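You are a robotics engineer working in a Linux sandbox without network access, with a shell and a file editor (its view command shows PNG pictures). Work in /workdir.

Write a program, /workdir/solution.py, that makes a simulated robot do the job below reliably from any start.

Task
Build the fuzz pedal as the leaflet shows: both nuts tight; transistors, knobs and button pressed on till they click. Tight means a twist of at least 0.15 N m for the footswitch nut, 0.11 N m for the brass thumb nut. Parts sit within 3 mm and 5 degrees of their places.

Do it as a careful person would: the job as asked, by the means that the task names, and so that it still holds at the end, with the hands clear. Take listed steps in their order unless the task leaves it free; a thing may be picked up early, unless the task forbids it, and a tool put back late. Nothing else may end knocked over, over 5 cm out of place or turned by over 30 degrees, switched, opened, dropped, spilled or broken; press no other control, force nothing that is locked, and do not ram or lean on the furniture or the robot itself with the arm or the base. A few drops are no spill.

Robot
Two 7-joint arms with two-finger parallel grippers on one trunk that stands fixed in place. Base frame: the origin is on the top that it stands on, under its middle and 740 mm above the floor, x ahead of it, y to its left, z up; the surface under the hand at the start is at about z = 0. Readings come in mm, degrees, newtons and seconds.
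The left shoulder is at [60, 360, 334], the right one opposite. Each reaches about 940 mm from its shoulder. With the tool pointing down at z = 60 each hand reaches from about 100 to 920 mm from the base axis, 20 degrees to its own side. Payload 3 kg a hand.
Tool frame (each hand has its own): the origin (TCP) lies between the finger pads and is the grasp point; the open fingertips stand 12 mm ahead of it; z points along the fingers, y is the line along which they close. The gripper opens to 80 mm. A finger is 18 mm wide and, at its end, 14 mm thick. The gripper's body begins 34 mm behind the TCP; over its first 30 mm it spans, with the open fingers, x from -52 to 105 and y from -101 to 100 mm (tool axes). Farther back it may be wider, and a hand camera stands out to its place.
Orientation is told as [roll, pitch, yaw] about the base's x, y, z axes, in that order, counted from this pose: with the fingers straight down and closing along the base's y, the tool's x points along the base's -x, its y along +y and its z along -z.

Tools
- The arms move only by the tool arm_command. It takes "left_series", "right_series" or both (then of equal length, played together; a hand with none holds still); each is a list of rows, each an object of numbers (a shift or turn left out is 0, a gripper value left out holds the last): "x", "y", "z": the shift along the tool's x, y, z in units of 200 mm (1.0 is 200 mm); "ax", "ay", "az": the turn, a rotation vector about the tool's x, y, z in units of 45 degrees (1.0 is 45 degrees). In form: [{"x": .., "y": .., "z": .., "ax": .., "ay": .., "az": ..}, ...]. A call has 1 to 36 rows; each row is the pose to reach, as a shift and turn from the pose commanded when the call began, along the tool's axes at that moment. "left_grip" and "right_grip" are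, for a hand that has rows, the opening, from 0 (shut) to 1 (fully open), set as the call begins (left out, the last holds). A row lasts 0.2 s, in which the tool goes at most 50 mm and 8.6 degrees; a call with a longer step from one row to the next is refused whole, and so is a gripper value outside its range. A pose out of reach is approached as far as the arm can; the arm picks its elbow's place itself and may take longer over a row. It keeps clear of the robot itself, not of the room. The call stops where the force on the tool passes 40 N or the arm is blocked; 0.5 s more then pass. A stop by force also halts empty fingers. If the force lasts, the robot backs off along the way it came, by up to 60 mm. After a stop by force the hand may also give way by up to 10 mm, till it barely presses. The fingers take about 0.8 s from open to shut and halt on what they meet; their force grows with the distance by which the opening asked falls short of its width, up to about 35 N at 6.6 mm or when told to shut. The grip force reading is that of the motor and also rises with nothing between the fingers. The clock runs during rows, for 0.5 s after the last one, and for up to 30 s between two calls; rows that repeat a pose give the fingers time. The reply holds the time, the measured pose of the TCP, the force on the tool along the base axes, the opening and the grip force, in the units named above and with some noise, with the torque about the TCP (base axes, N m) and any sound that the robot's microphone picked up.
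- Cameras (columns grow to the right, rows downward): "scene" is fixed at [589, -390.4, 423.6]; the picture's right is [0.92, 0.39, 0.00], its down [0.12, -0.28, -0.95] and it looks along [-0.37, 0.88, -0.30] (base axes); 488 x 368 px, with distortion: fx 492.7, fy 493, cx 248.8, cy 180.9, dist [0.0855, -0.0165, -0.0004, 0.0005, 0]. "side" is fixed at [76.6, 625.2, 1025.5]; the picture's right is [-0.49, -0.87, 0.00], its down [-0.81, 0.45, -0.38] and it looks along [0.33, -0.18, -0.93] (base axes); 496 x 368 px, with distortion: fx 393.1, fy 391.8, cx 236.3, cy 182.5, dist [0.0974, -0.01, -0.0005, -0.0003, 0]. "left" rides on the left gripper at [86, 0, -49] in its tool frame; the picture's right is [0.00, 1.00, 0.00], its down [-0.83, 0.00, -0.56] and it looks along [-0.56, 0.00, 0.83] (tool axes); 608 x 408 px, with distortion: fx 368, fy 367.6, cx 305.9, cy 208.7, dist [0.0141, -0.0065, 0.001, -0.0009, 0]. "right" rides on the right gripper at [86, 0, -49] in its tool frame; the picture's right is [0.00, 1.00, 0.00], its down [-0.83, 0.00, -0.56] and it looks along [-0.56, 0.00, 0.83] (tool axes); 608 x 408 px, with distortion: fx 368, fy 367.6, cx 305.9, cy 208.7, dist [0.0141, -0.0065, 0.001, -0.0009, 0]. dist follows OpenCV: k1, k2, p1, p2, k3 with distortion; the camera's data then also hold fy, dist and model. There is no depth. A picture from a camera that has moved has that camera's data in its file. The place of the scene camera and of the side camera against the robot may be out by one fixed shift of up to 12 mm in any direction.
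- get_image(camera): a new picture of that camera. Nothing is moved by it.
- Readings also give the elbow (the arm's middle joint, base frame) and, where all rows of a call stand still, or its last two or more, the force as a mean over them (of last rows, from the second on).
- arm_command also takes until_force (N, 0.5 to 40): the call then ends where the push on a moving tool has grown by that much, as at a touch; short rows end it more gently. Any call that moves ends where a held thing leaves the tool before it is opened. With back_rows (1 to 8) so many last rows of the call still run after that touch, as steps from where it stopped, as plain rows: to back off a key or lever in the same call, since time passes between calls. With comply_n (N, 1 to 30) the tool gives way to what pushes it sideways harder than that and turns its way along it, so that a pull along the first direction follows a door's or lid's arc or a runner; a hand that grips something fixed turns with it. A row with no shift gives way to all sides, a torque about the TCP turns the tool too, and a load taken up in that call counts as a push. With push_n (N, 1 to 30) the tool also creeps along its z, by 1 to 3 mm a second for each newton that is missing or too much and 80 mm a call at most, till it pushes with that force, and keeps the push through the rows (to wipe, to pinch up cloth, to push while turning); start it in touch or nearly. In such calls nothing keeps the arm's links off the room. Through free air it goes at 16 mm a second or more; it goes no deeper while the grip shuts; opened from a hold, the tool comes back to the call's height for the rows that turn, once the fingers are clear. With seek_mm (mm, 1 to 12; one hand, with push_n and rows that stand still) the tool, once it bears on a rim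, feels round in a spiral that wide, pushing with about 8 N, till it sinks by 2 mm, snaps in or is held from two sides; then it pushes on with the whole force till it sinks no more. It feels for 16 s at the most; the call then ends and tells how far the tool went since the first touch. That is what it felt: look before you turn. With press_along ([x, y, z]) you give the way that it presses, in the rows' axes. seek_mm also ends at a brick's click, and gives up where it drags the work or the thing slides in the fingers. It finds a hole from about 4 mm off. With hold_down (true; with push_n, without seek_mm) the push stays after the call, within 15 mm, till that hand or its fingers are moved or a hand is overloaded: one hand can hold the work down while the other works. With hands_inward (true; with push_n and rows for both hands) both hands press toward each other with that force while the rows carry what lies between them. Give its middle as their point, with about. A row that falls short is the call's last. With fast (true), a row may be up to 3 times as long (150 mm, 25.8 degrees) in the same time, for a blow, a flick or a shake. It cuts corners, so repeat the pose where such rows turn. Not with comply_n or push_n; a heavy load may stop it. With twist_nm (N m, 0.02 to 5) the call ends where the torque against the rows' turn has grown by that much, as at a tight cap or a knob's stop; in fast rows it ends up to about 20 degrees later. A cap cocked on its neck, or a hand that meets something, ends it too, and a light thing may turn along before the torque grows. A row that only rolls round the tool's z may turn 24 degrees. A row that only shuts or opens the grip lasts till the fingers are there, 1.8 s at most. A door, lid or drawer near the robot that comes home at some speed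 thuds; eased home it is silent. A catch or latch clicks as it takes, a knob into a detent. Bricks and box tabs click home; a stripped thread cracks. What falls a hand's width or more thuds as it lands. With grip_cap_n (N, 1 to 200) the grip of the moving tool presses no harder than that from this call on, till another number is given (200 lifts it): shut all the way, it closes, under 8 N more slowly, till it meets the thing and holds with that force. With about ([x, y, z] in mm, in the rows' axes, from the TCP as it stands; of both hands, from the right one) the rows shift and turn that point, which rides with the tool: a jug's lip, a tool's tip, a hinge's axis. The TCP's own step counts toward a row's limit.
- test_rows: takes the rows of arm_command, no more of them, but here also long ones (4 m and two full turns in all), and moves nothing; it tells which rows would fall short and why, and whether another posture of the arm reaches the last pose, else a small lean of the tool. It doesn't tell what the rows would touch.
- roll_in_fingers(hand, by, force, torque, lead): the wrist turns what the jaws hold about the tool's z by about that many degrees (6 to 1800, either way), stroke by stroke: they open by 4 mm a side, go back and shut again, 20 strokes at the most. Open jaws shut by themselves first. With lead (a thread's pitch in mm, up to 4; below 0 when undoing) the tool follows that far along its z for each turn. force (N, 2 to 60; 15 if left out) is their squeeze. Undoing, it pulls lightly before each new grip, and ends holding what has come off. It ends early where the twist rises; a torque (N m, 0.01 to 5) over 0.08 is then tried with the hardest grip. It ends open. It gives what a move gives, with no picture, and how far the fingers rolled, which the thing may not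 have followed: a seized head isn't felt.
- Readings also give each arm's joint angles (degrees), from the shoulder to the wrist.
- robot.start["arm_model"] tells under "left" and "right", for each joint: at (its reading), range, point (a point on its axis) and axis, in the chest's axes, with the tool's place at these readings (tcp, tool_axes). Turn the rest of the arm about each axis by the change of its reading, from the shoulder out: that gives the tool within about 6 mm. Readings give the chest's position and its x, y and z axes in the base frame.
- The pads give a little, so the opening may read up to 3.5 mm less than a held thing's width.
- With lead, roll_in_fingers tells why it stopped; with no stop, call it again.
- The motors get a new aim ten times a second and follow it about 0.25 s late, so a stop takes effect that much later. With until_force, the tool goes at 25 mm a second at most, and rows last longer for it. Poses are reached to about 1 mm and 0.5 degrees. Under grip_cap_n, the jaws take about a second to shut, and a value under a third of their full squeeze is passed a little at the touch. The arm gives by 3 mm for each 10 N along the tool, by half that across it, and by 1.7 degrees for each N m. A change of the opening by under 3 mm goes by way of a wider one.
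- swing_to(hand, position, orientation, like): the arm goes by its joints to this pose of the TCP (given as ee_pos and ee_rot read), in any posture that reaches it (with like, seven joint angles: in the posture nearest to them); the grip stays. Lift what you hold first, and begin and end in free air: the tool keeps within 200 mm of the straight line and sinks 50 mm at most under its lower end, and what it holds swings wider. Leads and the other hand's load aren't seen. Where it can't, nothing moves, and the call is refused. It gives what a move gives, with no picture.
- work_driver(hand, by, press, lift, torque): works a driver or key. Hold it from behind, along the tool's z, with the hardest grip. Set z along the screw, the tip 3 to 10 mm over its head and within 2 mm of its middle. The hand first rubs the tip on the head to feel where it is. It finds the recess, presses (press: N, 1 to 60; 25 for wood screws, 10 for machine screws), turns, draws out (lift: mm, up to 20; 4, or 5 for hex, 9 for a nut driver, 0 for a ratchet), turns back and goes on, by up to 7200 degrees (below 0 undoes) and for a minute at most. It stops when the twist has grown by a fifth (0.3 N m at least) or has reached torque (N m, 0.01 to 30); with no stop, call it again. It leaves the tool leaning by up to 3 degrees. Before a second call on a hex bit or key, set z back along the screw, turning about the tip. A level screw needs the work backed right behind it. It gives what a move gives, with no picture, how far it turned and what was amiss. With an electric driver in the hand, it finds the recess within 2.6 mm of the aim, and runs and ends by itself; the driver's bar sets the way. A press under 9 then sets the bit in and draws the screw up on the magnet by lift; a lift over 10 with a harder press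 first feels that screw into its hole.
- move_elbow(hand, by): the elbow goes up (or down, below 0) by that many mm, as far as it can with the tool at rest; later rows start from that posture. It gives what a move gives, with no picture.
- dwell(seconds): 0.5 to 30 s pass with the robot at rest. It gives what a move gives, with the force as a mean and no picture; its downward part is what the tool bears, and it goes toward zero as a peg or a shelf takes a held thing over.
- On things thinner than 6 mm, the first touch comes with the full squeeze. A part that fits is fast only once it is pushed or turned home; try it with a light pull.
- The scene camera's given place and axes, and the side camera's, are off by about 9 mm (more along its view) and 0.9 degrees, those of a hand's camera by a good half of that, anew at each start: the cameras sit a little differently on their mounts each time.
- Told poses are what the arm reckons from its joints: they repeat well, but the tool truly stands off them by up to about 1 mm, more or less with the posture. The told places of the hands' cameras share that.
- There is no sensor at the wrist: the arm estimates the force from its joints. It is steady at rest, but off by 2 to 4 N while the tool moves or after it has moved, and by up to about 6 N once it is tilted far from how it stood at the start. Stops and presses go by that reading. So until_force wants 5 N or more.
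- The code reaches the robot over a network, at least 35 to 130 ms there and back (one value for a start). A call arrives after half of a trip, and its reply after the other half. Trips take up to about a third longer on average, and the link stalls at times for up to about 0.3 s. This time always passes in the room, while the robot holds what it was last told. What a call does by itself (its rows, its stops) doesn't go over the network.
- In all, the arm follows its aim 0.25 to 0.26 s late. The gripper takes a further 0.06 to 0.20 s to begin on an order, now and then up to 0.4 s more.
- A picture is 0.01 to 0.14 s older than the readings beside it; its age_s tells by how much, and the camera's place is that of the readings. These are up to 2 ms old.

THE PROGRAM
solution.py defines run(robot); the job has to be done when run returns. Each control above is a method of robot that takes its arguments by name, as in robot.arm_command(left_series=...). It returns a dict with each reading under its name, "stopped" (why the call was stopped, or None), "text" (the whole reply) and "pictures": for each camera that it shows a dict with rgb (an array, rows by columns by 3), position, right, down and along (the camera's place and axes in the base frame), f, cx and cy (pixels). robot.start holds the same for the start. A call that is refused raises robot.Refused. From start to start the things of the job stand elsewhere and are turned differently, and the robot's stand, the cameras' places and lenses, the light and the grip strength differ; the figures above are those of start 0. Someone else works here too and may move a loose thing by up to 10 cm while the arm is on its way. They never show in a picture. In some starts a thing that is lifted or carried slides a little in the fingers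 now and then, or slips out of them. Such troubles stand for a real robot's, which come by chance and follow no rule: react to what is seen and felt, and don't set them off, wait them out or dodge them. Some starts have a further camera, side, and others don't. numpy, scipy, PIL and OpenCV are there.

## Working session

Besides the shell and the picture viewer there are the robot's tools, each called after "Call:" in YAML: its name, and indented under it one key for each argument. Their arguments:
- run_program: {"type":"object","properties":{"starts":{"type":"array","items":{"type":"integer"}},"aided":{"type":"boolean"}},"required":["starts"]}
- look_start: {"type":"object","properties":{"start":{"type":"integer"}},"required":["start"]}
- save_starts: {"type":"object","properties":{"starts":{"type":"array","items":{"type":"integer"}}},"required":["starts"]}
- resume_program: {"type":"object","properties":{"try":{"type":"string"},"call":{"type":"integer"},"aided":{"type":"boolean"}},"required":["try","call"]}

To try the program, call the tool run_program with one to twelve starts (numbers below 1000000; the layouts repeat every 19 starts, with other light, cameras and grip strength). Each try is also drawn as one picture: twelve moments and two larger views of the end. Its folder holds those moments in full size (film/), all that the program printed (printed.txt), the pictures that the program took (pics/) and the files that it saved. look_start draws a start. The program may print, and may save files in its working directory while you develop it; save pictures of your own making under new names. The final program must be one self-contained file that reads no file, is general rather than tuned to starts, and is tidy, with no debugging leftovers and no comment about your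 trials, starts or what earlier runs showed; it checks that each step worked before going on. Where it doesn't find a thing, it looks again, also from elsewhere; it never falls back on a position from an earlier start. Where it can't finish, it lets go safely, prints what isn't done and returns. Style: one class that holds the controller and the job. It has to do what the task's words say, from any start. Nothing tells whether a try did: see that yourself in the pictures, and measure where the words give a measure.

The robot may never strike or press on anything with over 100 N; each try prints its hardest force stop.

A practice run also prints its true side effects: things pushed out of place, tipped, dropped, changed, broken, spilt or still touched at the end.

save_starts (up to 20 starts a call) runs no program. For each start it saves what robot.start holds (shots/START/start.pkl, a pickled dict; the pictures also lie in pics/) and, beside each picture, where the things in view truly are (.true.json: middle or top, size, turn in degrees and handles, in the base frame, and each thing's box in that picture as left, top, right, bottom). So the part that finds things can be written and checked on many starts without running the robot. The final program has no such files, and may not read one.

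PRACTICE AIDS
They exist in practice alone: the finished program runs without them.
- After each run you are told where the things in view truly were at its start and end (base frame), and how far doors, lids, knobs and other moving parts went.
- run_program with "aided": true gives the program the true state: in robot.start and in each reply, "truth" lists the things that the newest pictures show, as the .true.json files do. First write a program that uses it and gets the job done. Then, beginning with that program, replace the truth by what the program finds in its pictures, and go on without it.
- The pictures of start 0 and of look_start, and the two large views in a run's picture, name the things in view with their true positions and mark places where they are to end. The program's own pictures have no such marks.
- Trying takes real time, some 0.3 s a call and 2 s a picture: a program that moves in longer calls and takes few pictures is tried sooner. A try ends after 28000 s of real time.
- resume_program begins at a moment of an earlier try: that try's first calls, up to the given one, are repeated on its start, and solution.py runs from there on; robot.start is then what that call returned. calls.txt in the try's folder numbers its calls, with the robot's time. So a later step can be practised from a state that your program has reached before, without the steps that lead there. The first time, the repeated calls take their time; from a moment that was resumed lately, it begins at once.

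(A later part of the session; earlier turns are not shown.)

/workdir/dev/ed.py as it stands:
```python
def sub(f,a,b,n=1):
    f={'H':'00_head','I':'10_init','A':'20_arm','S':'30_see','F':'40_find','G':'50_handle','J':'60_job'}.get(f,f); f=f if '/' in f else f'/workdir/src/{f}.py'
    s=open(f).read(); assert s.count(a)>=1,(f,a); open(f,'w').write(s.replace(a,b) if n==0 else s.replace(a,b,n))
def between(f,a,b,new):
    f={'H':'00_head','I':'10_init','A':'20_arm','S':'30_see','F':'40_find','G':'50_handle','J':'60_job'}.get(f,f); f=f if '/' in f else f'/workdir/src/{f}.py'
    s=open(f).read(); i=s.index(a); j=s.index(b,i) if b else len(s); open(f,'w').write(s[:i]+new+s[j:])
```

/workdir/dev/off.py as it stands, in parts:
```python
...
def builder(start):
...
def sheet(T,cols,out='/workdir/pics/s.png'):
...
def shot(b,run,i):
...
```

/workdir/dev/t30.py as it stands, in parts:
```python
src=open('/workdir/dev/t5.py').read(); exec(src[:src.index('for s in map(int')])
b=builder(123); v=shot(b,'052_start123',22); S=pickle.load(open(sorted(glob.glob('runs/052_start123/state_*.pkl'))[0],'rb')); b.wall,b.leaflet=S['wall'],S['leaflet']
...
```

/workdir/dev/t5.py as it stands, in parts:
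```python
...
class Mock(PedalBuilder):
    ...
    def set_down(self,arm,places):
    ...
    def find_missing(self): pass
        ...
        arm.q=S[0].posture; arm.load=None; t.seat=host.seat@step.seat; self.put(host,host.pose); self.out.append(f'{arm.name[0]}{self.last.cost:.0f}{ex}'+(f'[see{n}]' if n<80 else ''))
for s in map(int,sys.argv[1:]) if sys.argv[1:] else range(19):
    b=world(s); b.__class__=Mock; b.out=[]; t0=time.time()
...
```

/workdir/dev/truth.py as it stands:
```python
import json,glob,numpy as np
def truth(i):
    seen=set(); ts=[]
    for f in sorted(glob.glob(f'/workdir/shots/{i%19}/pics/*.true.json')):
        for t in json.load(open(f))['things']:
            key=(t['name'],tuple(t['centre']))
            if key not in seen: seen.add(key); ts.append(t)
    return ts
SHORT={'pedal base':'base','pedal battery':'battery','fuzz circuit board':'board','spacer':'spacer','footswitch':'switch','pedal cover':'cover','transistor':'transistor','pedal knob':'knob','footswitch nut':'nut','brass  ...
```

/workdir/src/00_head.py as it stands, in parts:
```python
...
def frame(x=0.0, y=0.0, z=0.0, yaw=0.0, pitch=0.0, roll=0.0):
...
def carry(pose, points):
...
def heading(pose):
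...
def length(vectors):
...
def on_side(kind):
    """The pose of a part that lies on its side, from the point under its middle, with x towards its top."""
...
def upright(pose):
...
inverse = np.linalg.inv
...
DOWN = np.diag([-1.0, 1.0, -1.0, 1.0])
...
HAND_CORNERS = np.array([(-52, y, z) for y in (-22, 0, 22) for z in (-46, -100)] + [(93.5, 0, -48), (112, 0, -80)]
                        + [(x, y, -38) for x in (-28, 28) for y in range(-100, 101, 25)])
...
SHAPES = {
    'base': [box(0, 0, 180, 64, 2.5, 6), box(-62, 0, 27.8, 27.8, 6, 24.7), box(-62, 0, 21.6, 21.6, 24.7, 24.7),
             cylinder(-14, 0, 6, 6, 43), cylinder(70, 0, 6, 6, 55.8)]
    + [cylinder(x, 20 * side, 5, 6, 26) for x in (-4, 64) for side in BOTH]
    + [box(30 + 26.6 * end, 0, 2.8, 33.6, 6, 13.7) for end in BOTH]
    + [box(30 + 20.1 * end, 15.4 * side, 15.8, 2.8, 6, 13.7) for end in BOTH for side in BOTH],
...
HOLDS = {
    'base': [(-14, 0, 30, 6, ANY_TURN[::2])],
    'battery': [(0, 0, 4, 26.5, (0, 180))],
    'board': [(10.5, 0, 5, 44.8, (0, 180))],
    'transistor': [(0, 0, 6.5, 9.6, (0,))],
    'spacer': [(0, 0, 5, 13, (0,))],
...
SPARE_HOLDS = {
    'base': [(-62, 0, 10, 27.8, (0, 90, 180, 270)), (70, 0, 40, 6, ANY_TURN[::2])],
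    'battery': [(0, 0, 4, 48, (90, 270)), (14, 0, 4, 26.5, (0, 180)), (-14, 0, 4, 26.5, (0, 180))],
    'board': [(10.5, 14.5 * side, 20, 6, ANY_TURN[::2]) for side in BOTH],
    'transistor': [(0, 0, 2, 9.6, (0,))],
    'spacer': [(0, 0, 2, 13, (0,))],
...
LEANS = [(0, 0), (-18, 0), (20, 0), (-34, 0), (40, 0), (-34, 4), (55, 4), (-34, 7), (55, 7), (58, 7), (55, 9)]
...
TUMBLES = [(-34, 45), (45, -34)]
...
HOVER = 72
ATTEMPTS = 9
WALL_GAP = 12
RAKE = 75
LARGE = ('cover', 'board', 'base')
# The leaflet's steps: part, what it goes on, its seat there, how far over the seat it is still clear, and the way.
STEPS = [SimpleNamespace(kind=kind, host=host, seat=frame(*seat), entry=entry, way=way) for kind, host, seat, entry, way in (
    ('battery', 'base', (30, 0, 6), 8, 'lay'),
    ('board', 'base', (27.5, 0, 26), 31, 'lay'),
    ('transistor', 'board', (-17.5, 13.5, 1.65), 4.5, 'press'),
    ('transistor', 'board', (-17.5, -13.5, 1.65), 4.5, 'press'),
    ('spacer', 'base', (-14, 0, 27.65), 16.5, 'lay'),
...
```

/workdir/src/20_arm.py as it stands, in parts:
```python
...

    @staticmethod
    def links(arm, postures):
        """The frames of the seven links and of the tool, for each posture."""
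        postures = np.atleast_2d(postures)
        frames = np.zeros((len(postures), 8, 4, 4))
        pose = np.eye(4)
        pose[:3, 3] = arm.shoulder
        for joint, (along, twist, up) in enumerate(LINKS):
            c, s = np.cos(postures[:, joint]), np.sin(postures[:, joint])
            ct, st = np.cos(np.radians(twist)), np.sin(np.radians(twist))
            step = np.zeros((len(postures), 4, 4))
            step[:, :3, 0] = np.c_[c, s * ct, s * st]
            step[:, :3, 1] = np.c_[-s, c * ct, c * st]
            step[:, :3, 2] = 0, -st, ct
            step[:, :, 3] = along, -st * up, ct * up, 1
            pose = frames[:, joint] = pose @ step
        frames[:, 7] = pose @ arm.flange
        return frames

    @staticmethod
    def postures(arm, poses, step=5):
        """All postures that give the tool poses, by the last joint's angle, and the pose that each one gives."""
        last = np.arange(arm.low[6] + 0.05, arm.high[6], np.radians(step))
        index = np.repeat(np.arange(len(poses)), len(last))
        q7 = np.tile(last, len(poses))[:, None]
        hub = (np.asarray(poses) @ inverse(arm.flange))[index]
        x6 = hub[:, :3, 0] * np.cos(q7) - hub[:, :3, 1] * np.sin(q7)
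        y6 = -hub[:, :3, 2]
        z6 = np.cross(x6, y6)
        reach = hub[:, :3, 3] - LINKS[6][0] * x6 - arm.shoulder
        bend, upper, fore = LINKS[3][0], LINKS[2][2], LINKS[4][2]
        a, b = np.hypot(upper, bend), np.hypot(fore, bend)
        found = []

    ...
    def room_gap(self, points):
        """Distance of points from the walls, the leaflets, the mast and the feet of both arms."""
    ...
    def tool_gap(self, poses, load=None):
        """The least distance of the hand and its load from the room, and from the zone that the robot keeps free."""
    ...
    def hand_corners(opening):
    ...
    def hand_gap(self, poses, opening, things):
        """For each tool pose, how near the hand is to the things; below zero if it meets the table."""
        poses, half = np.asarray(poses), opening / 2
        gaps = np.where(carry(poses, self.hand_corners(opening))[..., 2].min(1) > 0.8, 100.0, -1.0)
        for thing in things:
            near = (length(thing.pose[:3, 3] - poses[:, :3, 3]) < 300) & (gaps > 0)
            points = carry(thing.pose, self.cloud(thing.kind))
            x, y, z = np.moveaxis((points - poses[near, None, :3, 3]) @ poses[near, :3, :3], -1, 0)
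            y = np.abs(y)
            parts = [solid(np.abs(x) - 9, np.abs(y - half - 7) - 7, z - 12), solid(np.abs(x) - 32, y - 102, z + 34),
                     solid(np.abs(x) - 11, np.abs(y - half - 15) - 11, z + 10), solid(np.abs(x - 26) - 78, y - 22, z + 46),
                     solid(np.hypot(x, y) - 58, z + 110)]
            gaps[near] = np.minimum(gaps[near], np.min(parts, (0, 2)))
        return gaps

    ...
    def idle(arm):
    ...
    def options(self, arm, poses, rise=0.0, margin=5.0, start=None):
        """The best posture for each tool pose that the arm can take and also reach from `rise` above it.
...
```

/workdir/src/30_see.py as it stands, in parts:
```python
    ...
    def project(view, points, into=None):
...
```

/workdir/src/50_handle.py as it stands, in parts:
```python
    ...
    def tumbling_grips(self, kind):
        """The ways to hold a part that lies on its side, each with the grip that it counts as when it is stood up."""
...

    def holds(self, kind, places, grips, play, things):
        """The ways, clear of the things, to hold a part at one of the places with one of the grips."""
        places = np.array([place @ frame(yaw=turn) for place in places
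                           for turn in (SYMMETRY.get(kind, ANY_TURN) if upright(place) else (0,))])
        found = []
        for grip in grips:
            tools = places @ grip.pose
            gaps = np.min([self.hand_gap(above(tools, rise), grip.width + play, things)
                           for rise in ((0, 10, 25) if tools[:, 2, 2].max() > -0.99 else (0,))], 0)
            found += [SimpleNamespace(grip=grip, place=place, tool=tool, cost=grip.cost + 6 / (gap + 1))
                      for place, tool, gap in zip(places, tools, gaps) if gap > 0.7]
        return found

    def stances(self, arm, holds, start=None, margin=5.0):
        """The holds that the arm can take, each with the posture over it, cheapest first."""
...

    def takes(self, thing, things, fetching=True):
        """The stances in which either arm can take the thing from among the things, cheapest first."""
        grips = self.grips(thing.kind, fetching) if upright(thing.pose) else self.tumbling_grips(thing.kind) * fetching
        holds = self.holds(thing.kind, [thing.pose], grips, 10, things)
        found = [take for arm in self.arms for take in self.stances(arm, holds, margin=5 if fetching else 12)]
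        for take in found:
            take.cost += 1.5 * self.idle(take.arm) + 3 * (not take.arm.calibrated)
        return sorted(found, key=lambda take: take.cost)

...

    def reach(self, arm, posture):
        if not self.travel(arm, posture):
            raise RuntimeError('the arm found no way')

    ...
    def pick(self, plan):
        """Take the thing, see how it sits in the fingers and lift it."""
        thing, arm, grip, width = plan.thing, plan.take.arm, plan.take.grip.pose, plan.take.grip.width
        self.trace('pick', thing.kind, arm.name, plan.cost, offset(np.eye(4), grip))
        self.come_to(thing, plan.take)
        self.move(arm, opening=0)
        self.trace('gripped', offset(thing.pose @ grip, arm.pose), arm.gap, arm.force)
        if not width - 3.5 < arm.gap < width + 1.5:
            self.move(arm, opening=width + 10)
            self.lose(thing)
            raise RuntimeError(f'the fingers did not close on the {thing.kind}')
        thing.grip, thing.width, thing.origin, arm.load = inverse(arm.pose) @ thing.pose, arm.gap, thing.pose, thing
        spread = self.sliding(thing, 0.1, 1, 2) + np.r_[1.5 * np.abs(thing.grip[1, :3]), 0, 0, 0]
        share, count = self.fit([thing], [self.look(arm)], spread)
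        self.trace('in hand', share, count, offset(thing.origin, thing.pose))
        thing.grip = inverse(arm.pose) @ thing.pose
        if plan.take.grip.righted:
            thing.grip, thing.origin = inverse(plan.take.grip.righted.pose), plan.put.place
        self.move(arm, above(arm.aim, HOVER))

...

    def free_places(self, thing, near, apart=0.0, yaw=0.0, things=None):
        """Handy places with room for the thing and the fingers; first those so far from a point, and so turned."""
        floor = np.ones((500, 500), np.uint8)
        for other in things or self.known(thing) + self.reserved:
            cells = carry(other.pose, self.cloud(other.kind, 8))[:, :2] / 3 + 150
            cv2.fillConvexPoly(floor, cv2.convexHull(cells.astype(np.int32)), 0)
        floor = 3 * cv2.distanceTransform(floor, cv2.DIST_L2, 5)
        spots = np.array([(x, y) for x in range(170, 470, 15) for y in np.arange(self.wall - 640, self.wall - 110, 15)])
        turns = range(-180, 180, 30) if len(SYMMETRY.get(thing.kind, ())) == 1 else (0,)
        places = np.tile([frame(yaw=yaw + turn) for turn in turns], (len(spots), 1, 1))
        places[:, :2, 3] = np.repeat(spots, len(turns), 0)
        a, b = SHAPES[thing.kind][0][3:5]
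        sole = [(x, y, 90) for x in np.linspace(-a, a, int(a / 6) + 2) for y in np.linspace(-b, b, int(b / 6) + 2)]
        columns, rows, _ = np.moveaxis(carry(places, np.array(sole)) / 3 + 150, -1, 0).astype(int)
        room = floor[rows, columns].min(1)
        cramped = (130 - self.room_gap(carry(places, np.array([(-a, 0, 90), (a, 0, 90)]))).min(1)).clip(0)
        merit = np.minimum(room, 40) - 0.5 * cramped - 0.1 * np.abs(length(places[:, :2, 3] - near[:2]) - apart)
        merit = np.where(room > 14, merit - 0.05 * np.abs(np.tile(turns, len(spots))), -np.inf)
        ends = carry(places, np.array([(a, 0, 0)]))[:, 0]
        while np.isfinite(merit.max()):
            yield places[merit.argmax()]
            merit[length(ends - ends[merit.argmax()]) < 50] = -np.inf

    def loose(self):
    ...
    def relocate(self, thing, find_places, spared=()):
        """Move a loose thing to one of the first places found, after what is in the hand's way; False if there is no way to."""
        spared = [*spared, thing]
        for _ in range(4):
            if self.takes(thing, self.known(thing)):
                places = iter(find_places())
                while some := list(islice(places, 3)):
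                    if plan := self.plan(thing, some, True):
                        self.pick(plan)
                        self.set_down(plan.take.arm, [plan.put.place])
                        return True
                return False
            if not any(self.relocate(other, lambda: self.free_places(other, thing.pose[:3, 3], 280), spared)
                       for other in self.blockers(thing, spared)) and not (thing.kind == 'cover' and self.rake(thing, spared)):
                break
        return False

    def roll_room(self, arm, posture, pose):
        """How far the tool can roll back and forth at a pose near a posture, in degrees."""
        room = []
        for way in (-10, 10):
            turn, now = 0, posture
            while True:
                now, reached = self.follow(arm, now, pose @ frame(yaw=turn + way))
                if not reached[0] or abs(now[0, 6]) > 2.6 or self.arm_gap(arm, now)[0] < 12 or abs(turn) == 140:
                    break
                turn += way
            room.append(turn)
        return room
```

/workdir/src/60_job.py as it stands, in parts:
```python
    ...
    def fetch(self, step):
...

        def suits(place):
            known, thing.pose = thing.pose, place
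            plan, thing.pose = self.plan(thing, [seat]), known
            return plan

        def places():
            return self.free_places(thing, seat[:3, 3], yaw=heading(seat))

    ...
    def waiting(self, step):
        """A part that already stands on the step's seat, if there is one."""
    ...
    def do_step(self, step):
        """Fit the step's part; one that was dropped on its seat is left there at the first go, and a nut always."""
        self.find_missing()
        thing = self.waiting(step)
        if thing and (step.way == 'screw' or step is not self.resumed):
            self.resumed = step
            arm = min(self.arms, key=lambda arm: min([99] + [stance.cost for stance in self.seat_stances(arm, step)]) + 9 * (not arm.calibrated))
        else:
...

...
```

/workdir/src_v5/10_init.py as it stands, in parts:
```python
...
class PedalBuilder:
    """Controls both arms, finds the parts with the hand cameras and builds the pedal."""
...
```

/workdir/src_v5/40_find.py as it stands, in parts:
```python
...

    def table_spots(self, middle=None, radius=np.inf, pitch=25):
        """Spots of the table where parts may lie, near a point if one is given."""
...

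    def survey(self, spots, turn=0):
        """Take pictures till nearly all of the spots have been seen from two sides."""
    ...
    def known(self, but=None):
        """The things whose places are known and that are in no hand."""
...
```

```bash
cd /workdir && ls runs/056_start139 | grep -v shot_ ; ls runs/056_start139/film; tail -30 runs/056_start139/trace.txt | cut -c1-200
```

```text
calls.txt
film
film.png
pics
printed.txt
solution.py
start.pkl
state_119.pkl
state_67.pkl
state_85.pkl
trace.txt
00_0s.png
01_40s.png
02_80s.png
03_152s.png
04_221s.png
05_274s.png
06_381s.png
07_475s.png
08_653s.png
09_903s.png
10_1002s.png
11_1148s.png
[806s #492 p201] survey 15 ['r', 'r', 'r', 'r', 'r', 'r', 'r', 'r', 'r', 'r', 'r', 'l', 'l', 'l', 'l'] [  0  11  39 151 165 138  39]
[806s #492 p201] SETBACK the transistor is nowhere to be seen
[816s #496 p203] survey 2 ['l', 'l'] [ 0  0 45]
[864s #531 p218] survey 15 ['l', 'l', 'l', 'l', 'l', 'l', 'l', 'r', 'r', 'r', 'r', 'r', 'r', 'r', 'l'] [  3  19  17 125 132 150  63  22  12]
[890s #546 p225] swing ended elsewhere left [ -65.    8.   24. -127.    0.  142.  109.] [ -60.    8.   19. -127.    1.  142.  108.]
[898s #549 p226] swing ended elsewhere right [ 21.  14.  30. -87. -28.  94.  12.] [ 24.  13.  27. -87. -27.  94.  12.]
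[911s #556 p228] swing ended elsewhere right [ 34.  69.  80. -72. -75.  95. -61.] [ 34.  67.  76. -72. -71.  98. -62.]
[917s #562 p231] survey 13 ['l', 'l', 'l', 'l', 'l', 'l', 'l', 'l', 'r', 'r', 'r', 'r', 'r'] [  2  11  57 178 138 126  31]
[917s #562 p231] SETBACK the transistor is nowhere to be seen
[924s #566 p233] survey 2 ['r', 'r'] [ 0  0 45]
[927s #567 p233] swing ended elsewhere right [  86.   10.  -28. -124.   -1.  138.  -91.] [  81.    9.  -24. -124.   -2.  138.  -91.]
[930s #571 p235] swing ended elsewhere right [  75.   23.  -16. -108.  -23.  147.  -71.] [  70.   23.  -11. -108.  -25.  147.  -70.]
[941s #578 p238] swing ended elsewhere right [  73.  -10.   -7. -128.  -17.   97.   11.] [  68.  -10.   -3. -128.  -17.   97.   11.]
[945s #581 p239] swing ended elsewhere right [  92.   20.  -20. -107.   -1.  124.  -31.] [  89.   20.  -17. -107.   -3.  124.  -30.]
[947s #583 p240] swing ended elsewhere right [  72.    8.  -32. -125.   -5.  135.  -61.] [  65.    7.  -25. -126.   -6.  135.  -60.]
[969s #599 p247] survey 14 ['r', 'r', 'r', 'r', 'r', 'r', 'r', 'r', 'r', 'r', 'r', 'r', 'r', 'r'] [  3  13  76 136 141 100  45  29]
[1002s #617 p255] swing ended elsewhere right [ 38.  65.  81. -55. -72.  86. -73.] [ 39.  63.  77. -55. -68.  88. -73.]
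[1003s #618 p255] swing ended elsewhere right [ 34.  69.  80. -72. -75.  95. -61.] [ 34.  66.  76. -72. -71.  98. -62.]
[1019s #629 p259] survey 12 ['r', 'r', 'r', 'r', 'r', 'r', 'r', 'r', 'r', 'r', 'r', 'l'] [  0  18  77 146 197  96   9]
[1019s #629 p259] SETBACK the transistor is nowhere to be seen
[1026s #632 p260] swing ended elsewhere left [ -73.   -4.   23. -138.    8.  128.  -11.] [ -77.   -4.   27. -138.    9.  128.  -12.]
[1029s #635 p262] survey 3 ['l', 'l', 'l'] [ 0  0  1 44]
[1031s #636 p262] swing ended elsewhere left [ -35.   -5.   11. -139.    4.  108.  -41.] [ -29.   -5.    5. -139.    3.  108.  -41.]
[1058s #657 p272] swing ended elsewhere right [ 21.  12.  29. -89. -27.  98.  -3.] [ 24.  12.  25. -88. -26.  98.  -4.]
[1066s #662 p274] swing ended elsewhere right [  -1.   -5.   31. -141.    1.  144. -121.] [   7.   -4.   23. -140.   -0.  144. -120.]
[1076s #668 p277] survey 15 ['l', 'l', 'l', 'l', 'l', 'l', 'l', 'l', 'l', 'l', 'r', 'r', 'r', 'r', 'r'] [  3  11  38 122 130  82  94  42  17   4]
[1110s #687 p285] swing ended elsewhere right [ 34.  69.  80. -72. -75.  95. -61.] [ 34.  66.  76. -72. -71.  98. -62.]
[1124s #696 p288] swing ended elsewhere left [ -34.   -2.   -0. -101.   -2.   93.  -48.] [ -38.   -2.    4. -101.   -2.   93.  -48.]
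[1139s #705 p291] survey 14 ['r', 'r', 'r', 'r', 'r', 'r', 'r', 'r', 'r', 'l', 'l', 'r', 'r', 'r'] [  0  17  52 102 180 127  56   9]
[1139s #705 p291] SETBACK the transistor is nowhere to be seen
```

View /workdir/runs/056_start139/film.png

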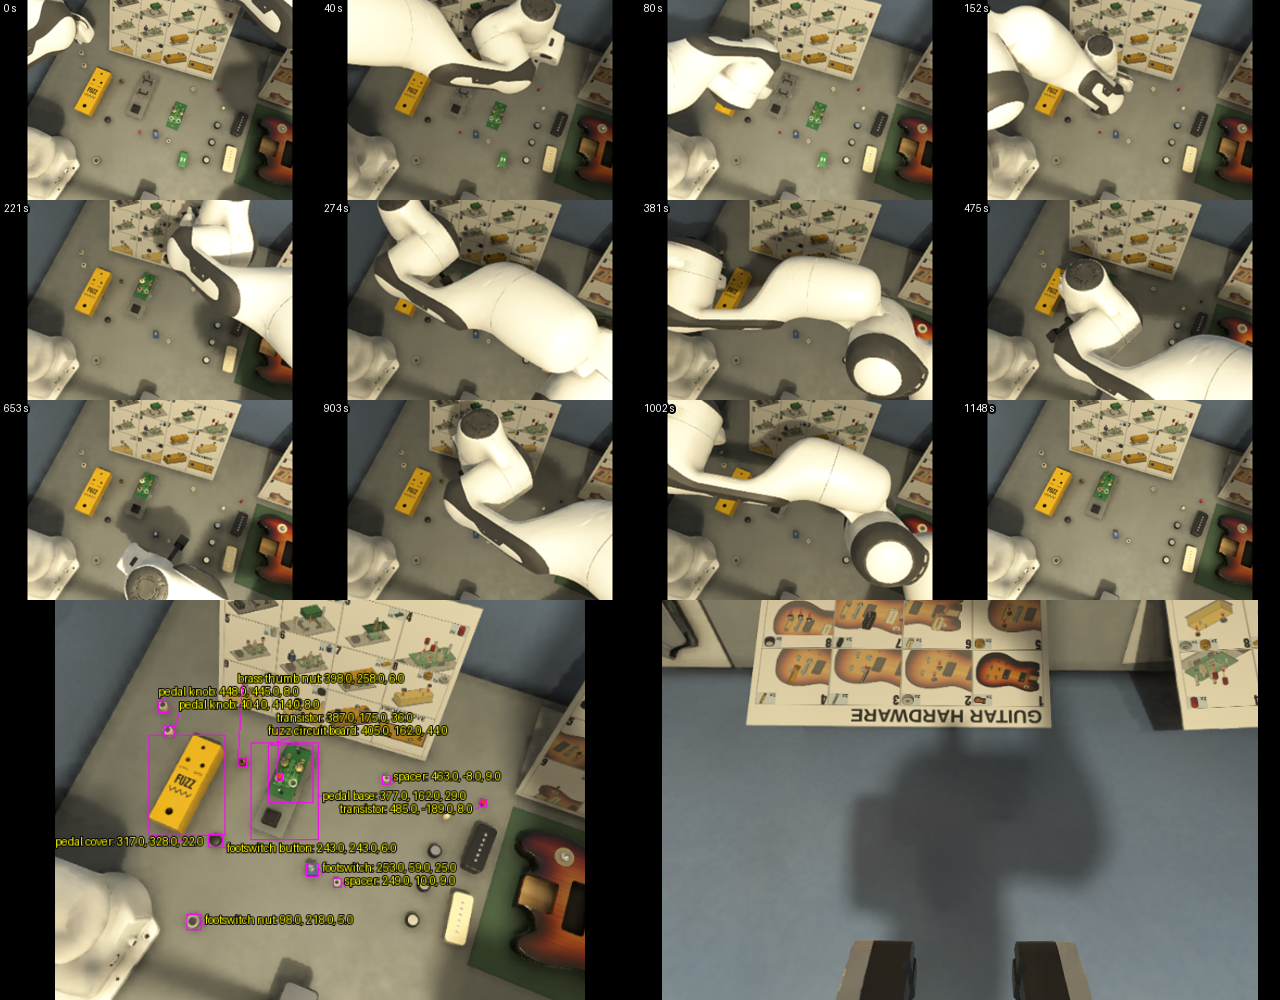

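```bash
cd /workdir && python3 - <<'EOF'
exec(open('dev/ed.py').read())
between('F','    def table_spots','    def survey','''    def table_spots(self, middle=None, radius=np.inf):
        """Spots of the table where parts may lie; one lost near a given point may also lie among the guitar's."""
        width = WORK_WIDTH if middle is None else WORK_WIDTH + 110
        spots = np.array([(x, y, 8.0) for x in np.arange(20, self.leaflet[0, 3] + 80, 25)
                          for y in np.arange(self.wall - 30, self.wall - width, -25)])
        near = True if middle is None else length(spots[:, :2] - middle[:2]) < radius
        return spots[(self.room_gap(spots) > 8) & near]

''')
sub('H','WALL_GAP = 12\n','WALL_GAP = 12\nWORK_WIDTH = 720\nGUITAR_HEIGHT = 36\n')
sub('A','''        gaps = np.where(carry(poses, self.hand_corners(opening))[..., 2].min(1) > 0.8, 100.0, -1.0)
''','''        _, y, z = np.moveaxis(carry(poses, self.hand_corners(opening)), -1, 0)
        z[:, :-4] -= GUITAR_HEIGHT * (y[:, :-4] < self.wall - WORK_WIDTH - 10)
        gaps = np.where(z.min(1) > 0.8, 100.0, -1.0)
''')
sub('A','below zero if it meets the table."""','below zero if it meets the table or the guitar."""')
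EOF
grep -n "table_spots" src/*.py; grep -vE "swing ended|> " runs/056_start143/trace.txt | tr -s ' ' | sed -n '/STEP battery/,$p' | cut -c1-170 | grep -E "SETBACK|STEP|pick|found|saved" | head -70
```

```text
src/40_find.py:78:    def table_spots(self, middle=None, radius=np.inf):
src/40_find.py:310:        spots = self.table_spots()
src/40_find.py:325:                spots = np.unique(np.vstack([self.table_spots(thing.near, radius) for thing in self.missing()]), axis=0)
[110s #67 p29] ==== STEP battery
[110s #67 p29] pick base right 3.48 [-14. 0. 42. 155.88 -90. 0. ]
[163s #84 p33] pick battery right 2.64 [ 0. 0. 16. 180. -0. 0.]
[165s #86 p34] SETBACK the battery is not where it was
[170s #90 p36] found battery 0.78 [224.21 3.68 0. ] -149.69 True
[170s #90 p36] pick battery right 4.24 [ 0. 0. 16. 0. 180. 0.]
[206s #110 p42] saved 110
[206s #110 p42] ==== STEP board
[206s #110 p42] pick board right 3.51 [ 10.5 0. 17. 0. 180. 0. ]
[216s #118 p45] SETBACK the board slipped out of the fingers
[228s #127 p49] found board 0.57 [443.92 6.02 0. ] 40.91 True
[228s #127 p49] pick board right 5.65 [ 10.5 0. 17. 0. 180. 0. ]
[246s #139 p53] SETBACK the board has slid in the fingers
[255s #144 p53] pick board right 5.66 [ 10.5 0. 17. 0. 180. 0. ]
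[277s #164 p59] saved 164
[277s #164 p59] ==== STEP transistor
[277s #164 p59] pick transistor right 3.10 [ 0. 0. 18.5 0. 180. 0. ]
[287s #173 p62] SETBACK the transistor slipped out of the fingers
[293s #179 p65] found transistor 0.67 [352.11 202.24 4.75] 15.24 False
[293s #179 p65] pick transistor right 4.95 [ 0. 0. 18.5 0. 180. 0. ]
[314s #195 p70] saved 195
[314s #195 p70] ==== STEP transistor
[314s #195 p70] SETBACK the transistor is out of reach
[314s #195 p70] SETBACK the transistor is out of reach
[314s #195 p70] SETBACK the transistor is out of reach
[314s #195 p70] SETBACK the transistor is out of reach
[314s #195 p70] SETBACK the transistor is out of reach
[314s #195 p70] SETBACK the transistor is out of reach
[314s #195 p70] SETBACK the transistor is out of reach
[314s #195 p70] SETBACK the transistor is out of reach
[314s #195 p70] SETBACK the transistor is out of reach
```

```bash
cd /workdir && grep -vE "swing ended" runs/056_start146/trace.txt | tr -s ' ' | sed -n '/STEP transistor/,$p' | cut -c1-200 | head -50; ls runs/056_start14[36]/state*
```

```text
[225s #126 p46] ==== STEP transistor
[225s #126 p46] pick transistor right 2.66 [ 0. 0. 18.5 0. 180. 0. ]
[228s #128 p47] locate transistor 0.95 59 [-0.6 0.46 0. -0. 0. -0. ]
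[230s #130 p48] locate transistor 0.78 118 [-0.05 0.06 0.21 -0. 0. 0. ]
[232s #132 p48] gripped [ 0.31 -0.56 0.42 0.1 -0.1 0.2 ] 9.10 [0.8 1.7 1. ]
[232s #133 p48] true in hand [40. 3.9 -0.7] tilt 0 yaw 26
[232s #133 p48] true in hand [ 0.3 -0.8 -0.6] tilt 0 yaw 160
[232s #133 p49] in hand 0.76 22 [-0. -0.41 -0.26 0. -0. -0. ]
[235s #135 p49] > swing_to {'hand': 'right', 'position': [346.22024533798555, 212.22953130967016, 117.67317654217607], 'orientation': [-0.09999992560052229, -0.10000003690963113, 42.86355760344681], '
[235s #135 p49] SETBACK the transistor slipped out of the fingers
[242s #143 p53] survey 4 ['r', 'r', 'r', 'r'] [ 0 0 2 22 69]
[242s #143 p53] found transistor 0.69 [290.2 83.02 4.75] -13.69 False
[242s #143 p53] pick transistor right 3.22 [ 0. 0. 18.5 0. 180. 0. ]
[246s #145 p54] locate transistor 0.93 59 [ 0.2 -0.24 0.03 -0. 0. -0. ]
[247s #147 p55] locate transistor 0.84 118 [-0.02 -0.02 0.03 -0. 0. -0. ]
[250s #149 p55] gripped [-0.43 0.18 0.16 0.2 0.1 -0. ] 8.70 [-0.1 1.2 0.9]
[250s #150 p55] true in hand [ 0.2 -0.4 -0.7] tilt 0 yaw 25
[250s #150 p56] in hand 0.67 21 [ 0. 0.19 0.27 -0. 0. -0. ]
[254s #153 p56] true in hand [ 0.6 -0.1 0.4] tilt 0 yaw 15
[254s #153 p57] locate board 0.77 597 [-0.06 -0.16 -0.01 0. 0. 0.02]
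[254s #153 p57] grip transistor 0.68 0.68 0.44 [-0.08 -0.01 0.42 -0. 0.23 -0. ]
[256s #155 p57] true in hand [ 0.3 -0.2 -0.6] tilt 0 yaw 15
[256s #155 p58] locate board 0.70 1172 [ 0.2 -0.02 0.04 0. 0. 0.03]
[256s #155 p58] grip transistor 0.68 0.68 0.44 [-0.1 0.01 0.29 -0. -0.68 -0. ]
[257s #156 p58] over [-0.08 0.43 -7.94 0.1 0. 0.22]
[258s #157 p58] > arm_command {'until_force': 7} TOUCH | heard: snap
[258s #157 p58] down 7 [-0.25 0.04 -0.34 0.1 0. 0.22] [0.9 1. 1.9]
[261s #159 p58] saved 159
[261s #159 p58] ==== STEP transistor
[261s #159 p58] pick transistor left 14.49 [ -11.43 -0. 10.94 -158.93 0. -84.5 ]
[270s #164 p59] locate transistor 0.92 59 [ 0.02 -1.65 -2.55 1.81 0. 0. ]
[272s #166 p60] locate transistor 0.62 116 [ 0.09 0.04 -0.16 0.49 -0. 0. ]
[274s #168 p60] gripped [ 0.06 0.48 0.17 -0.08 0.1 0.03] 8.70 [-0.7 0.4 -1.2]
[274s #169 p60] true in hand [ 1.1 -0.7 -2.4] tilt 90 yaw -128
[274s #169 p61] in hand 0.13 43 [ 0.24 0.4 -0. -0.15 0. -0. ]
[275s #170 p61] SETBACK the transistor could not be put down
[276s #171 p61] SETBACK the transistor could not be put down
[276s #171 p61] SETBACK the transistor could not be put down
[276s #171 p61] SETBACK the transistor could not be put down
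[276s #171 p61] SETBACK the transistor could not be put down
[276s #171 p61] SETBACK the transistor could not be put down
[276s #171 p61] swing refused it found no way there; nothing moved left [-1.7, -64.1, -116.5, -169.0, -116.5, 154.1, -36.4] [-3.4, -25.6, -70.9, -148.0, -66.6, 126.4, -52.3]
[276s #171 p61] swing refused it found no way there; nothing moved left [-1.7, -64.1, -116.5, -169.0, -116.5, 154.1, -36.4] [-2.6, -44.8, -93.7, -158.5, -91.5, 140.3, -44.4]
[276s #171 p61] swing refused it found no way there; nothing moved left [-1.7, -64.1, -116.5, -169.0, -116.5, 154.1, -36.4] [-2.1, -54.5, -105.1, -163.8, -104.0, 147.2, -40.4]
[276s #171 p61] swing refused it found no way there; nothing moved left [-1.7, -64.1, -116.5, -169.0, -116.5, 154.1, -36.4] [-5.9, -62.7, -50.7, -141.1, -43.5, 90.2, -36.1]
[276s #171 p61] swing refused it found no way there; nothing moved left [-1.7, -64.1, -116.5, -169.0, -116.5, 154.1, -36.4] [-3.8, -63.4, -83.6, -155.1, -80.0, 122.2, -36.3]
[276s #171 p61] swing refused it found no way there; nothing moved left [-1.7, -64.1, -116.5, -169.0, -116.5, 154.1, -36.4] [-2.7, -63.8, -100.0, -162.0, -98.2, 138.1, -36.3]
[276s #171 p61] swing refused it found no way there; nothing moved left [-1.7, -64.1, -116.5, -169.0, -116.5, 154.1, -36.4] [-2.2, -63.9, -108.3, -165.5, -107.4, 146.1, -36.4]
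[276s #171 p61] SETBACK the transistor could not be put down
[276s #171 p61] SETBACK the transistor could not be put down
runs/056_start143/state_110.pkl
runs/056_start143/state_164.pkl
runs/056_start143/state_195.pkl
runs/056_start146/state_108.pkl
runs/056_start146/state_126.pkl
runs/056_start146/state_159.pkl
```

```bash
cd /workdir && cat > dev/t28.py <<'EOF'
exec(open('/workdir/dev/off.py').read())
def load(run,state):
    d=glob.glob(f'/workdir/runs/{run}*')[0]
    class R: Refused=KeyError
    R.start=pickle.load(open(d+'/start.pkl','rb')); b=PedalBuilder(R); S=pickle.load(open(f'{d}/state_{state}.pkl','rb'))
    b.things,b.wall,b.leaflet=S['things'],S['wall'],S['leaflet']
    for a,s in zip(b.arms,S['arms']): a.camera,a.calibrated,a.load,a.aim=s; a.q=a.parked
    b.todo=STEPS[sum(t.seat is not None for t in b.things)-1:]
    return b
if __name__=='__main__' and len(sys.argv)>2:
  b=load(*sys.argv[1:3])
  for t in b.things: print(t.kind,None if t.pose is None else (t.pose[:3,3].round(),round(heading(t.pose)),upright(t.pose)),t.seat is not None)
  th=[t for t in b.things if t.kind=='transistor' and t.seat is None][0]
  for g in b.tumbling_grips('transistor'):
    tool=th.pose@g.pose; print('tool',tool[:3,3],tool[:3,2],'righted',g.righted.pose[:3,3],g.righted.pose[:3,2])
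    print([(o.kind,b.hand_gap([tool],g.width+10,[o])[0].round(1)) for o in b.known(th) if b.hand_gap([tool],g.width+10,[o])[0]<5], b.tool_gap(tool[None]))
    for a in b.arms: print(a.name,[(round(c,1),np.degrees(p).round()) for c,_,p in b.options(a,[tool],HOVER)])
EOF
python3 dev/t28.py 056_start143 195; python3 dev/t28.py 056_start146 159 | tail -9; grep -m1 "heard\|thud" runs/056_start146/trace.txt | cut -c1-900
```

```text
base (array([200., 159.,   0.]), 4, np.True_) True
battery (array([230., 161.,   6.]), 4, np.True_) True
board (array([227., 162.,  26.]), 5, np.True_) True
transistor (array([208., 174.,  28.]), 5, np.True_) True
transistor (array([352., 202.,   5.]), 15, np.False_) False
spacer (array([385., -87.,   0.]), 0, np.True_) False
spacer (array([361., 144.,   0.]), 0, np.True_) False
footswitch (array([422., 108.,   0.]), 46, np.True_) False
cover (array([418., 286.,   0.]), -158, np.True_) False
thumb nut (array([404., 459.,   0.]), 0, np.True_) False
footswitch nut (array([234., 339.,   0.]), 0, np.True_) False
knob (array([494., 389.,   0.]), 0, np.True_) False
knob (array([232.,  42.,   0.]), 0, np.True_) False
button (array([412., 376.,   0.]), 0, np.True_) False
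guitar knob (array([ 366., -135.,    0.]), 0, np.True_) False
guitar knob (array([ 301., -135.,    0.]), 0, np.True_) False
guitar knob (array([ 236., -136.,    0.]), 0, np.True_) False
guitar switch tip (array([ 437., -135.,    0.]), 0, np.True_) False
tool [341.56 199.36  16.18] [ 0.54  0.15 -0.83] righted [10.5   0.   16.05] [-0.71  0.   -0.71]
[('base', np.float64(-10.0)), ('battery', np.float64(-17.9)), ('board', np.float64(-21.6)), ('transistor', np.float64(-10.0)), ('cover', np.float64(1.9))] [108.1]
left []
right [(np.float64(3.5), array([ 101.,   33.,  -34., -125.,  -51.,  166.,  153.]))]
tool [341.4  199.32  16.05] [ 0.68  0.19 -0.71] righted [-10.34   0.    16.18] [ 0.56  0.   -0.83]
[('base', np.float64(-10.0)), ('board', np.float64(-11.0)), ('cover', np.float64(1.9))] [94.78]
left []
right [(np.float64(1.3), array([  56.,   29.,   19., -124.,  -94.,  135.,    2.]))]
guitar switch tip (array([ 436., -136.,    0.]), 0, np.True_) False
tool [279.65  85.9   16.18] [ 0.54 -0.15 -0.83] righted [10.5   0.   16.05] [-0.71  0.   -0.71]
[('base', np.float64(1.8))] [96.12]
left [(np.float64(8.1), array([  -0.,  -66., -118., -167., -115.,  153.,  -41.]))]
right []
tool [279.49  85.94  16.05] [ 0.68 -0.19 -0.71] righted [-10.34   0.    16.18] [ 0.56  0.   -0.83]
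[('base', np.float64(-5.1))] [79.07]
left []
right [(np.float64(0.8), array([ 100.,   24.,  -16., -131.,  -53.,  130.,    9.]))]
[258s #157 p58]   > arm_command {'until_force': 7} TOUCH | heard: snap
```

```bash
cd /workdir && python3 - <<'EOF'
exec(open('/workdir/dev/off.py').read())
T=[]
for run,ids in (('056_start146',(59,60,61,55)),('056_start143',(63,64,65,67))):
    b=builder(int(run[-3:]))
    for i in ids:
        v=shot(b,run,i); t=sorted([t for t in v.truth if t['name']=='transistor'],key=lambda t:-t['tilt'] if i not in(55,67) else length(t['centre']-v.tool[:3,3]))[0]
        print(i,t)
        p=b.project(v,np.array([t['centre']],float))[0]; d=length((v.tool@v.arm.camera)[:3,3]-t['centre']); s=int(368*30/d)
        T.append(cv2.resize(cv2.getRectSubPix(np.ascontiguousarray(v.raw[...,::-1]),(s,s),(float(p[0]),float(p[1]))),(330,330),interpolation=cv2.INTER_CUBIC))
sheet(T,4)
EOF
```

```text
59 {'name': 'transistor', 'centre': [284.0, 85.0, 5.0], 'size': [10.0, 10.0, 15.0], 'yaw': 72.0, 'tilt': 90, 'foot_top_z': [-2.0, 12.0]}
60 {'name': 'transistor', 'centre': [284.0, 85.0, 5.0], 'size': [10.0, 10.0, 15.0], 'yaw': 72.0, 'tilt': 90, 'foot_top_z': [-2.0, 12.0]}
61 {'name': 'transistor', 'centre': [284.0, 86.0, 6.0], 'size': [10.0, 10.0, 15.0], 'yaw': 72.0, 'tilt': 90, 'foot_top_z': [-1.0, 13.0]}
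55 {'name': 'transistor', 'centre': [211.0, 69.0, 8.0], 'size': [10.0, 10.0, 15.0], 'yaw': -4.0, 'tilt': 0, 'foot_top_z': [0.0, 15.0]}
63 {'name': 'transistor', 'centre': [345.0, 200.0, 5.0], 'size': [10.0, 10.0, 15.0], 'yaw': -69.0, 'tilt': 90, 'foot_top_z': [-2.0, 12.0]}
64 {'name': 'transistor', 'centre': [345.0, 200.0, 5.0], 'size': [10.0, 10.0, 15.0], 'yaw': -69.0, 'tilt': 90, 'foot_top_z': [-2.0, 12.0]}
65 {'name': 'transistor', 'centre': [345.0, 200.0, 5.0], 'size': [10.0, 10.0, 15.0], 'yaw': -69.0, 'tilt': 90, 'foot_top_z': [-2.0, 12.0]}
67 {'name': 'transistor', 'centre': [196.0, -50.0, 8.0], 'size': [10.0, 10.0, 15.0], 'yaw': 60.0, 'tilt': 0, 'foot_top_z': [0.0, 15.0]}
```

View /workdir/pics/s.png

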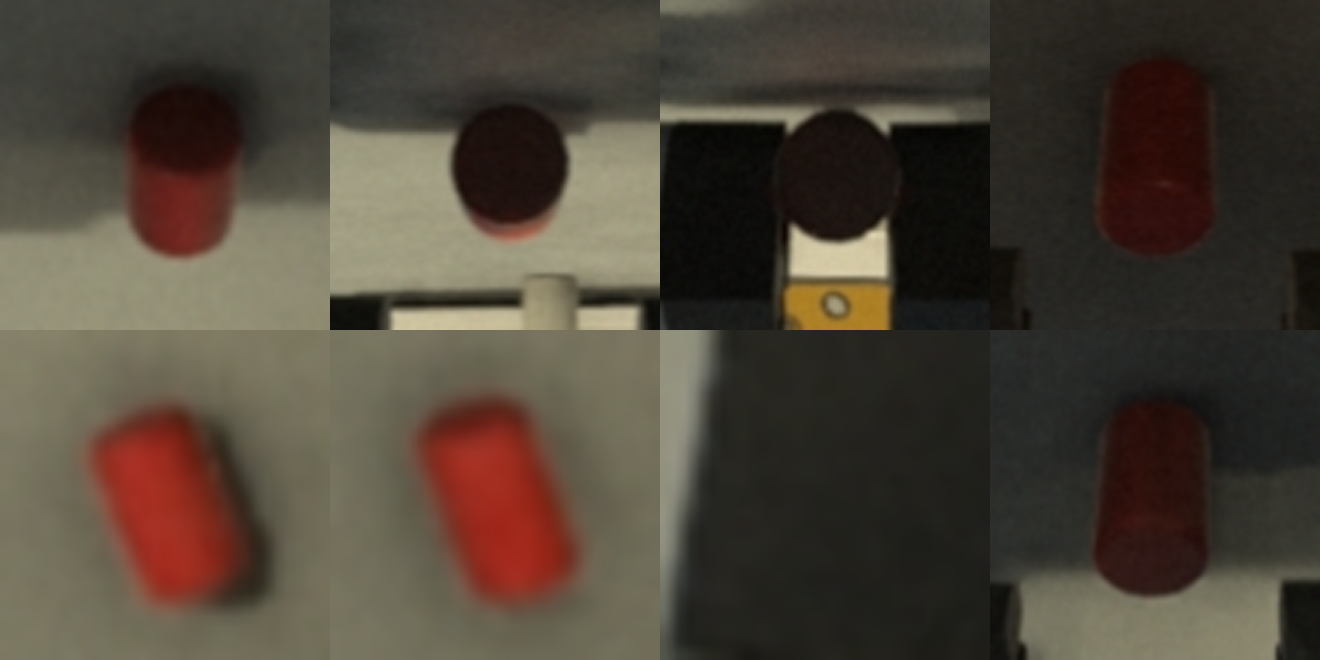

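```bash
cd /workdir && python3 - <<'EOF'
exec(open('dev/ed.py').read())
between('G','    @staticmethod\n    def grips','    def holds','''    @staticmethod
    def grips(kind, fetching=False, standing=True):
        """The ways to hold a part: the tool's pose in its frame, the width between the pads, and a cost."""
        holds, rest, highest = HOLDS[kind] + SPARE_HOLDS.get(kind, []) * fetching, np.eye(4), SHAPES[kind][0][6] - 3.5
        if not standing:
            holds, rest, highest = [(0, 0, 1.5, holds[0][3], (0, 180))], on_side(kind), 0
        found = []
        for number, (x, y, tips, width, turns) in enumerate(holds):
            for lean, ahead in LEANS[:None if fetching else 1]:
                tool = frame(ahead * np.sign(lean)) @ DOWN @ frame(pitch=lean)
                corner = carry(tool, np.array([(9, 0, 12), (-9, 0, 12)]))[:, 2].min()
                height = max(tips - corner, 2.5 - carry(tool, HAND_CORNERS)[:, 2].min())
                if height + corner > max(tips, highest) + 0.5:
                    continue
                found += [SimpleNamespace(pose=inverse(rest) @ frame(x, y, height, turn) @ tool, width=width, tumbled=None,
                                          cost=(abs(lean) + abs(x)) / 20 + ahead + 0.3 * number) for turn in turns]
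        return found

    def tumbling_grips(self, kind, standing):
        """The ways to hold a part so as to stand it up or lay it on its side, each with the grip that it then counts as."""
        rest, width, found = on_side(kind), HOLDS[kind][0][3], []
        for leans in TUMBLES:
            tools = np.array([DOWN @ frame(pitch=lean) for lean in leans])
            heights = np.maximum(1.2 - carry(tools, self.hand_corners(0))[..., 2].min(1), (rest[2, 3], 2 - rest[0, 3]))
            ahead, along = np.linalg.solve(tools[:, 2, [0, 2]], heights - (rest[2, 3], 3 - rest[0, 3]))
            low, high = tools @ frame(ahead, 0, along)
            poses = [inverse(rest) @ frame(z=rest[2, 3], yaw=180 * (leans[0] < 0)) @ low, frame(z=3 - rest[0, 3]) @ high]
            before, after = (SimpleNamespace(pose=pose, width=width, cost=0) for pose in poses[::-1 if standing else 1])
            before.tumbled = after
            found.append(before)
        return found

''')
between('G','    def takes','    def reach','''    def takes(self, thing, things, grips=None, margin=5.0):
        """The stances in which either arm can take the thing from among the things, cheapest first."""
        holds = self.holds(thing.kind, [thing.pose], grips or self.grips(thing.kind, True, upright(thing.pose)), 10, things)
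        found = [take for arm in self.arms for take in self.stances(arm, holds, margin=margin)]
        for take in found:
            take.cost += 1.5 * self.idle(take.arm) + 3 * (not take.arm.calibrated)
        return sorted(found, key=lambda take: take.cost)

    def plan(self, thing, places, fetching=False, start=None):
        """The cheapest way to take the thing, where it is or at another start, and to put it at one of the places."""
        origin = SimpleNamespace(kind=thing.kind, pose=thing.pose if start is None else start)
        standing, best, tried = upright(origin.pose), None, set()
        if standing == upright(places[0]):
            grips = self.grips(thing.kind, fetching, standing)
        else:
            grips = self.tumbling_grips(thing.kind, standing)
        for take in self.takes(origin, self.known(thing), grips, 5 if fetching else 12):
            if (take.arm.name, id(take.grip)) in tried or best and best.cost < take.cost + take.grip.cost + 1:
                continue
            tried.add((take.arm.name, id(take.grip)))
            holds = self.holds(thing.kind, places, [take.grip.tumbled or take.grip], 5, self.known(thing))
            for put in self.stances(take.arm, holds, take.posture)[:1]:
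                if not best or take.cost + put.cost < best.cost:
                    best = SimpleNamespace(cost=take.cost + put.cost, thing=thing, take=take, put=put)
        return best

''')
sub('G','''        if plan.take.grip.righted:
            thing.grip, thing.origin = inverse(plan.take.grip.righted.pose), plan.put.place''','''        if plan.take.grip.tumbled:
            thing.grip, thing.origin = inverse(plan.take.grip.tumbled.pose), plan.put.place''')
sub('G','''                        self.pick(plan)
                        self.set_down(plan.take.arm, [plan.put.place])
                        return True
''','''                        self.shift(plan)
                        return True
''')
sub('G','''    def free_places''','''    def shift(self, plan):
        self.pick(plan)
        self.set_down(plan.take.arm, [plan.put.place])

    def free_places''')
sub('G','''    def roll_room''','''    def lying_places(self, thing):
        for place in islice(self.free_places(thing, thing.pose[:3, 3]), 12):
            yield from (place @ frame(yaw=turn) @ on_side(thing.kind) for turn in range(0, 360, 45))

    def stand_up(self, thing):
        """Stand up a part that lies on its side; it is first laid elsewhere if the leaning hand has too little room."""
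        def tumble(start):
            plan = self.plan(thing, list(islice(self.free_places(thing, start[:3, 3]), 4)), start=start)
            return plan if plan and plan.cost < 9 + 4 * self.whim else None

        if not tumble(thing.pose):
            self.relocate(thing, lambda: filter(tumble, self.lying_places(thing)))
        plan = tumble(thing.pose)
        if not plan:
            raise RuntimeError(f'the {thing.kind} lies on its side and cannot be stood up')
        self.shift(plan)

    def roll_room''')
between('J','        def suits(place):','        def places():','''        def suits(place):
            return self.plan(thing, [seat], start=place)

''')
sub('J','''        self.find_missing()
        thing = self.waiting(step)''','''        self.find_missing()
        for thing in self.loose():
            if not upright(thing.pose):
                self.stand_up(thing)
        thing = self.waiting(step)''')
EOF
grep -n "righted\|self.takes(\|self.plan(" src/*.py | cut -c1-190
cat > dev/t29.py <<'EOF'
src=open('/workdir/dev/t5.py').read(); exec(src[:src.index('for s in map')])
src=open('/workdir/dev/t28.py').read(); exec(src[src.index('def load'):src.index('if __name__')])
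for run,st in (('056_start143',195),('056_start146',159)):
    b=load(run,st); b.__class__=Mock; b.out=[]; t0=time.time()
    th=[t for t in b.things if t.kind=='transistor' and t.seat is None][0]
    Mock.pick0=getattr(Mock,'pick0',Mock.pick)
    def pick(self,plan):
        Mock.pick0(self,plan)
        if plan.take.grip.tumbled: plan.thing.grip=inverse(plan.take.grip.tumbled.pose)
        self.out.append(str(np.degrees(plan.take.posture).round())+str(np.degrees(plan.put.posture).round()))
    Mock.pick=pick
    b.stand_up(th); print(*b.out,upright(th.pose),time.time()-t0)
EOF
OMP_NUM_THREADS=1 python3 dev/t29.py
```

```text
src/50_handle.py:173:        for take in self.takes(origin, self.known(thing), grips, 5 if fetching else 12):
src/50_handle.py:319:        if not self.takes(thing, staying):
src/50_handle.py:322:            if self.takes(thing, staying + [other]):
src/50_handle.py:331:                 for side in BOTH if self.takes(SimpleNamespace(kind='cover', pose=cover.pose @ frame(0, -side * RAKE)), things)
src/50_handle.py:360:            if self.takes(thing, self.known(thing)):
src/50_handle.py:363:                    if plan := self.plan(thing, some, True):
src/50_handle.py:379:            plan = self.plan(thing, list(islice(self.free_places(thing, start[:3, 3]), 4)), start=start)
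src/60_job.py:207:        takes = [self.takes(thing, [other for other in self.known(base) if not among(other, loose)]) for thing in loose]
src/60_job.py:245:            return self.plan(thing, [seat], start=place)
src/60_job.py:251:            plans = [plan for plan in (self.plan(thing, [seat]) for thing in loose) if plan]
src/60_job.py:256:            for thing in sorted(loose, key=lambda thing: not self.takes(thing, self.known(thing))):
[  88.   32.  -22. -122.  -16.  162.  -65.][  42.   35.   12. -109.   22.  144.  124.] (tilt90 z107) 
   shift transistor [352. 202.] 15 -> [390. 195.] -45 right c8 lean 70 at [-11.   0.   7.]
   [  10.   45.   41. -109.   11.  144.  -57.][ -24.   43.   60. -137.   25.  158.  109.] (tilt80 z132) 
   shift transistor [390. 195.] -45 -> [365.  84.] -60 right c4 lean 56 at [-11.  -0.  11.]
   True 2.4639346599578857
[  63.   18.    0. -138.   -0.  156.  124.][  61.   19.    1. -137.   -1.  155.   63.] (tilt90 z107) 
   shift transistor [290.  83.] -14 -> [295.  91.] -135 right c3 lean 90 at [-9.  0.  7.]
   [ -94.   15.   17. -144.   41.  124.  -20.][ -52.   20.  -16. -131.   20.  117.  143.] (tilt79 z105) 
   shift transistor [295.  91.] -135 -> [245.  56.] 90 left c4 lean 45 at [-11.   0.  11.]
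   True 2.319969654083252
```

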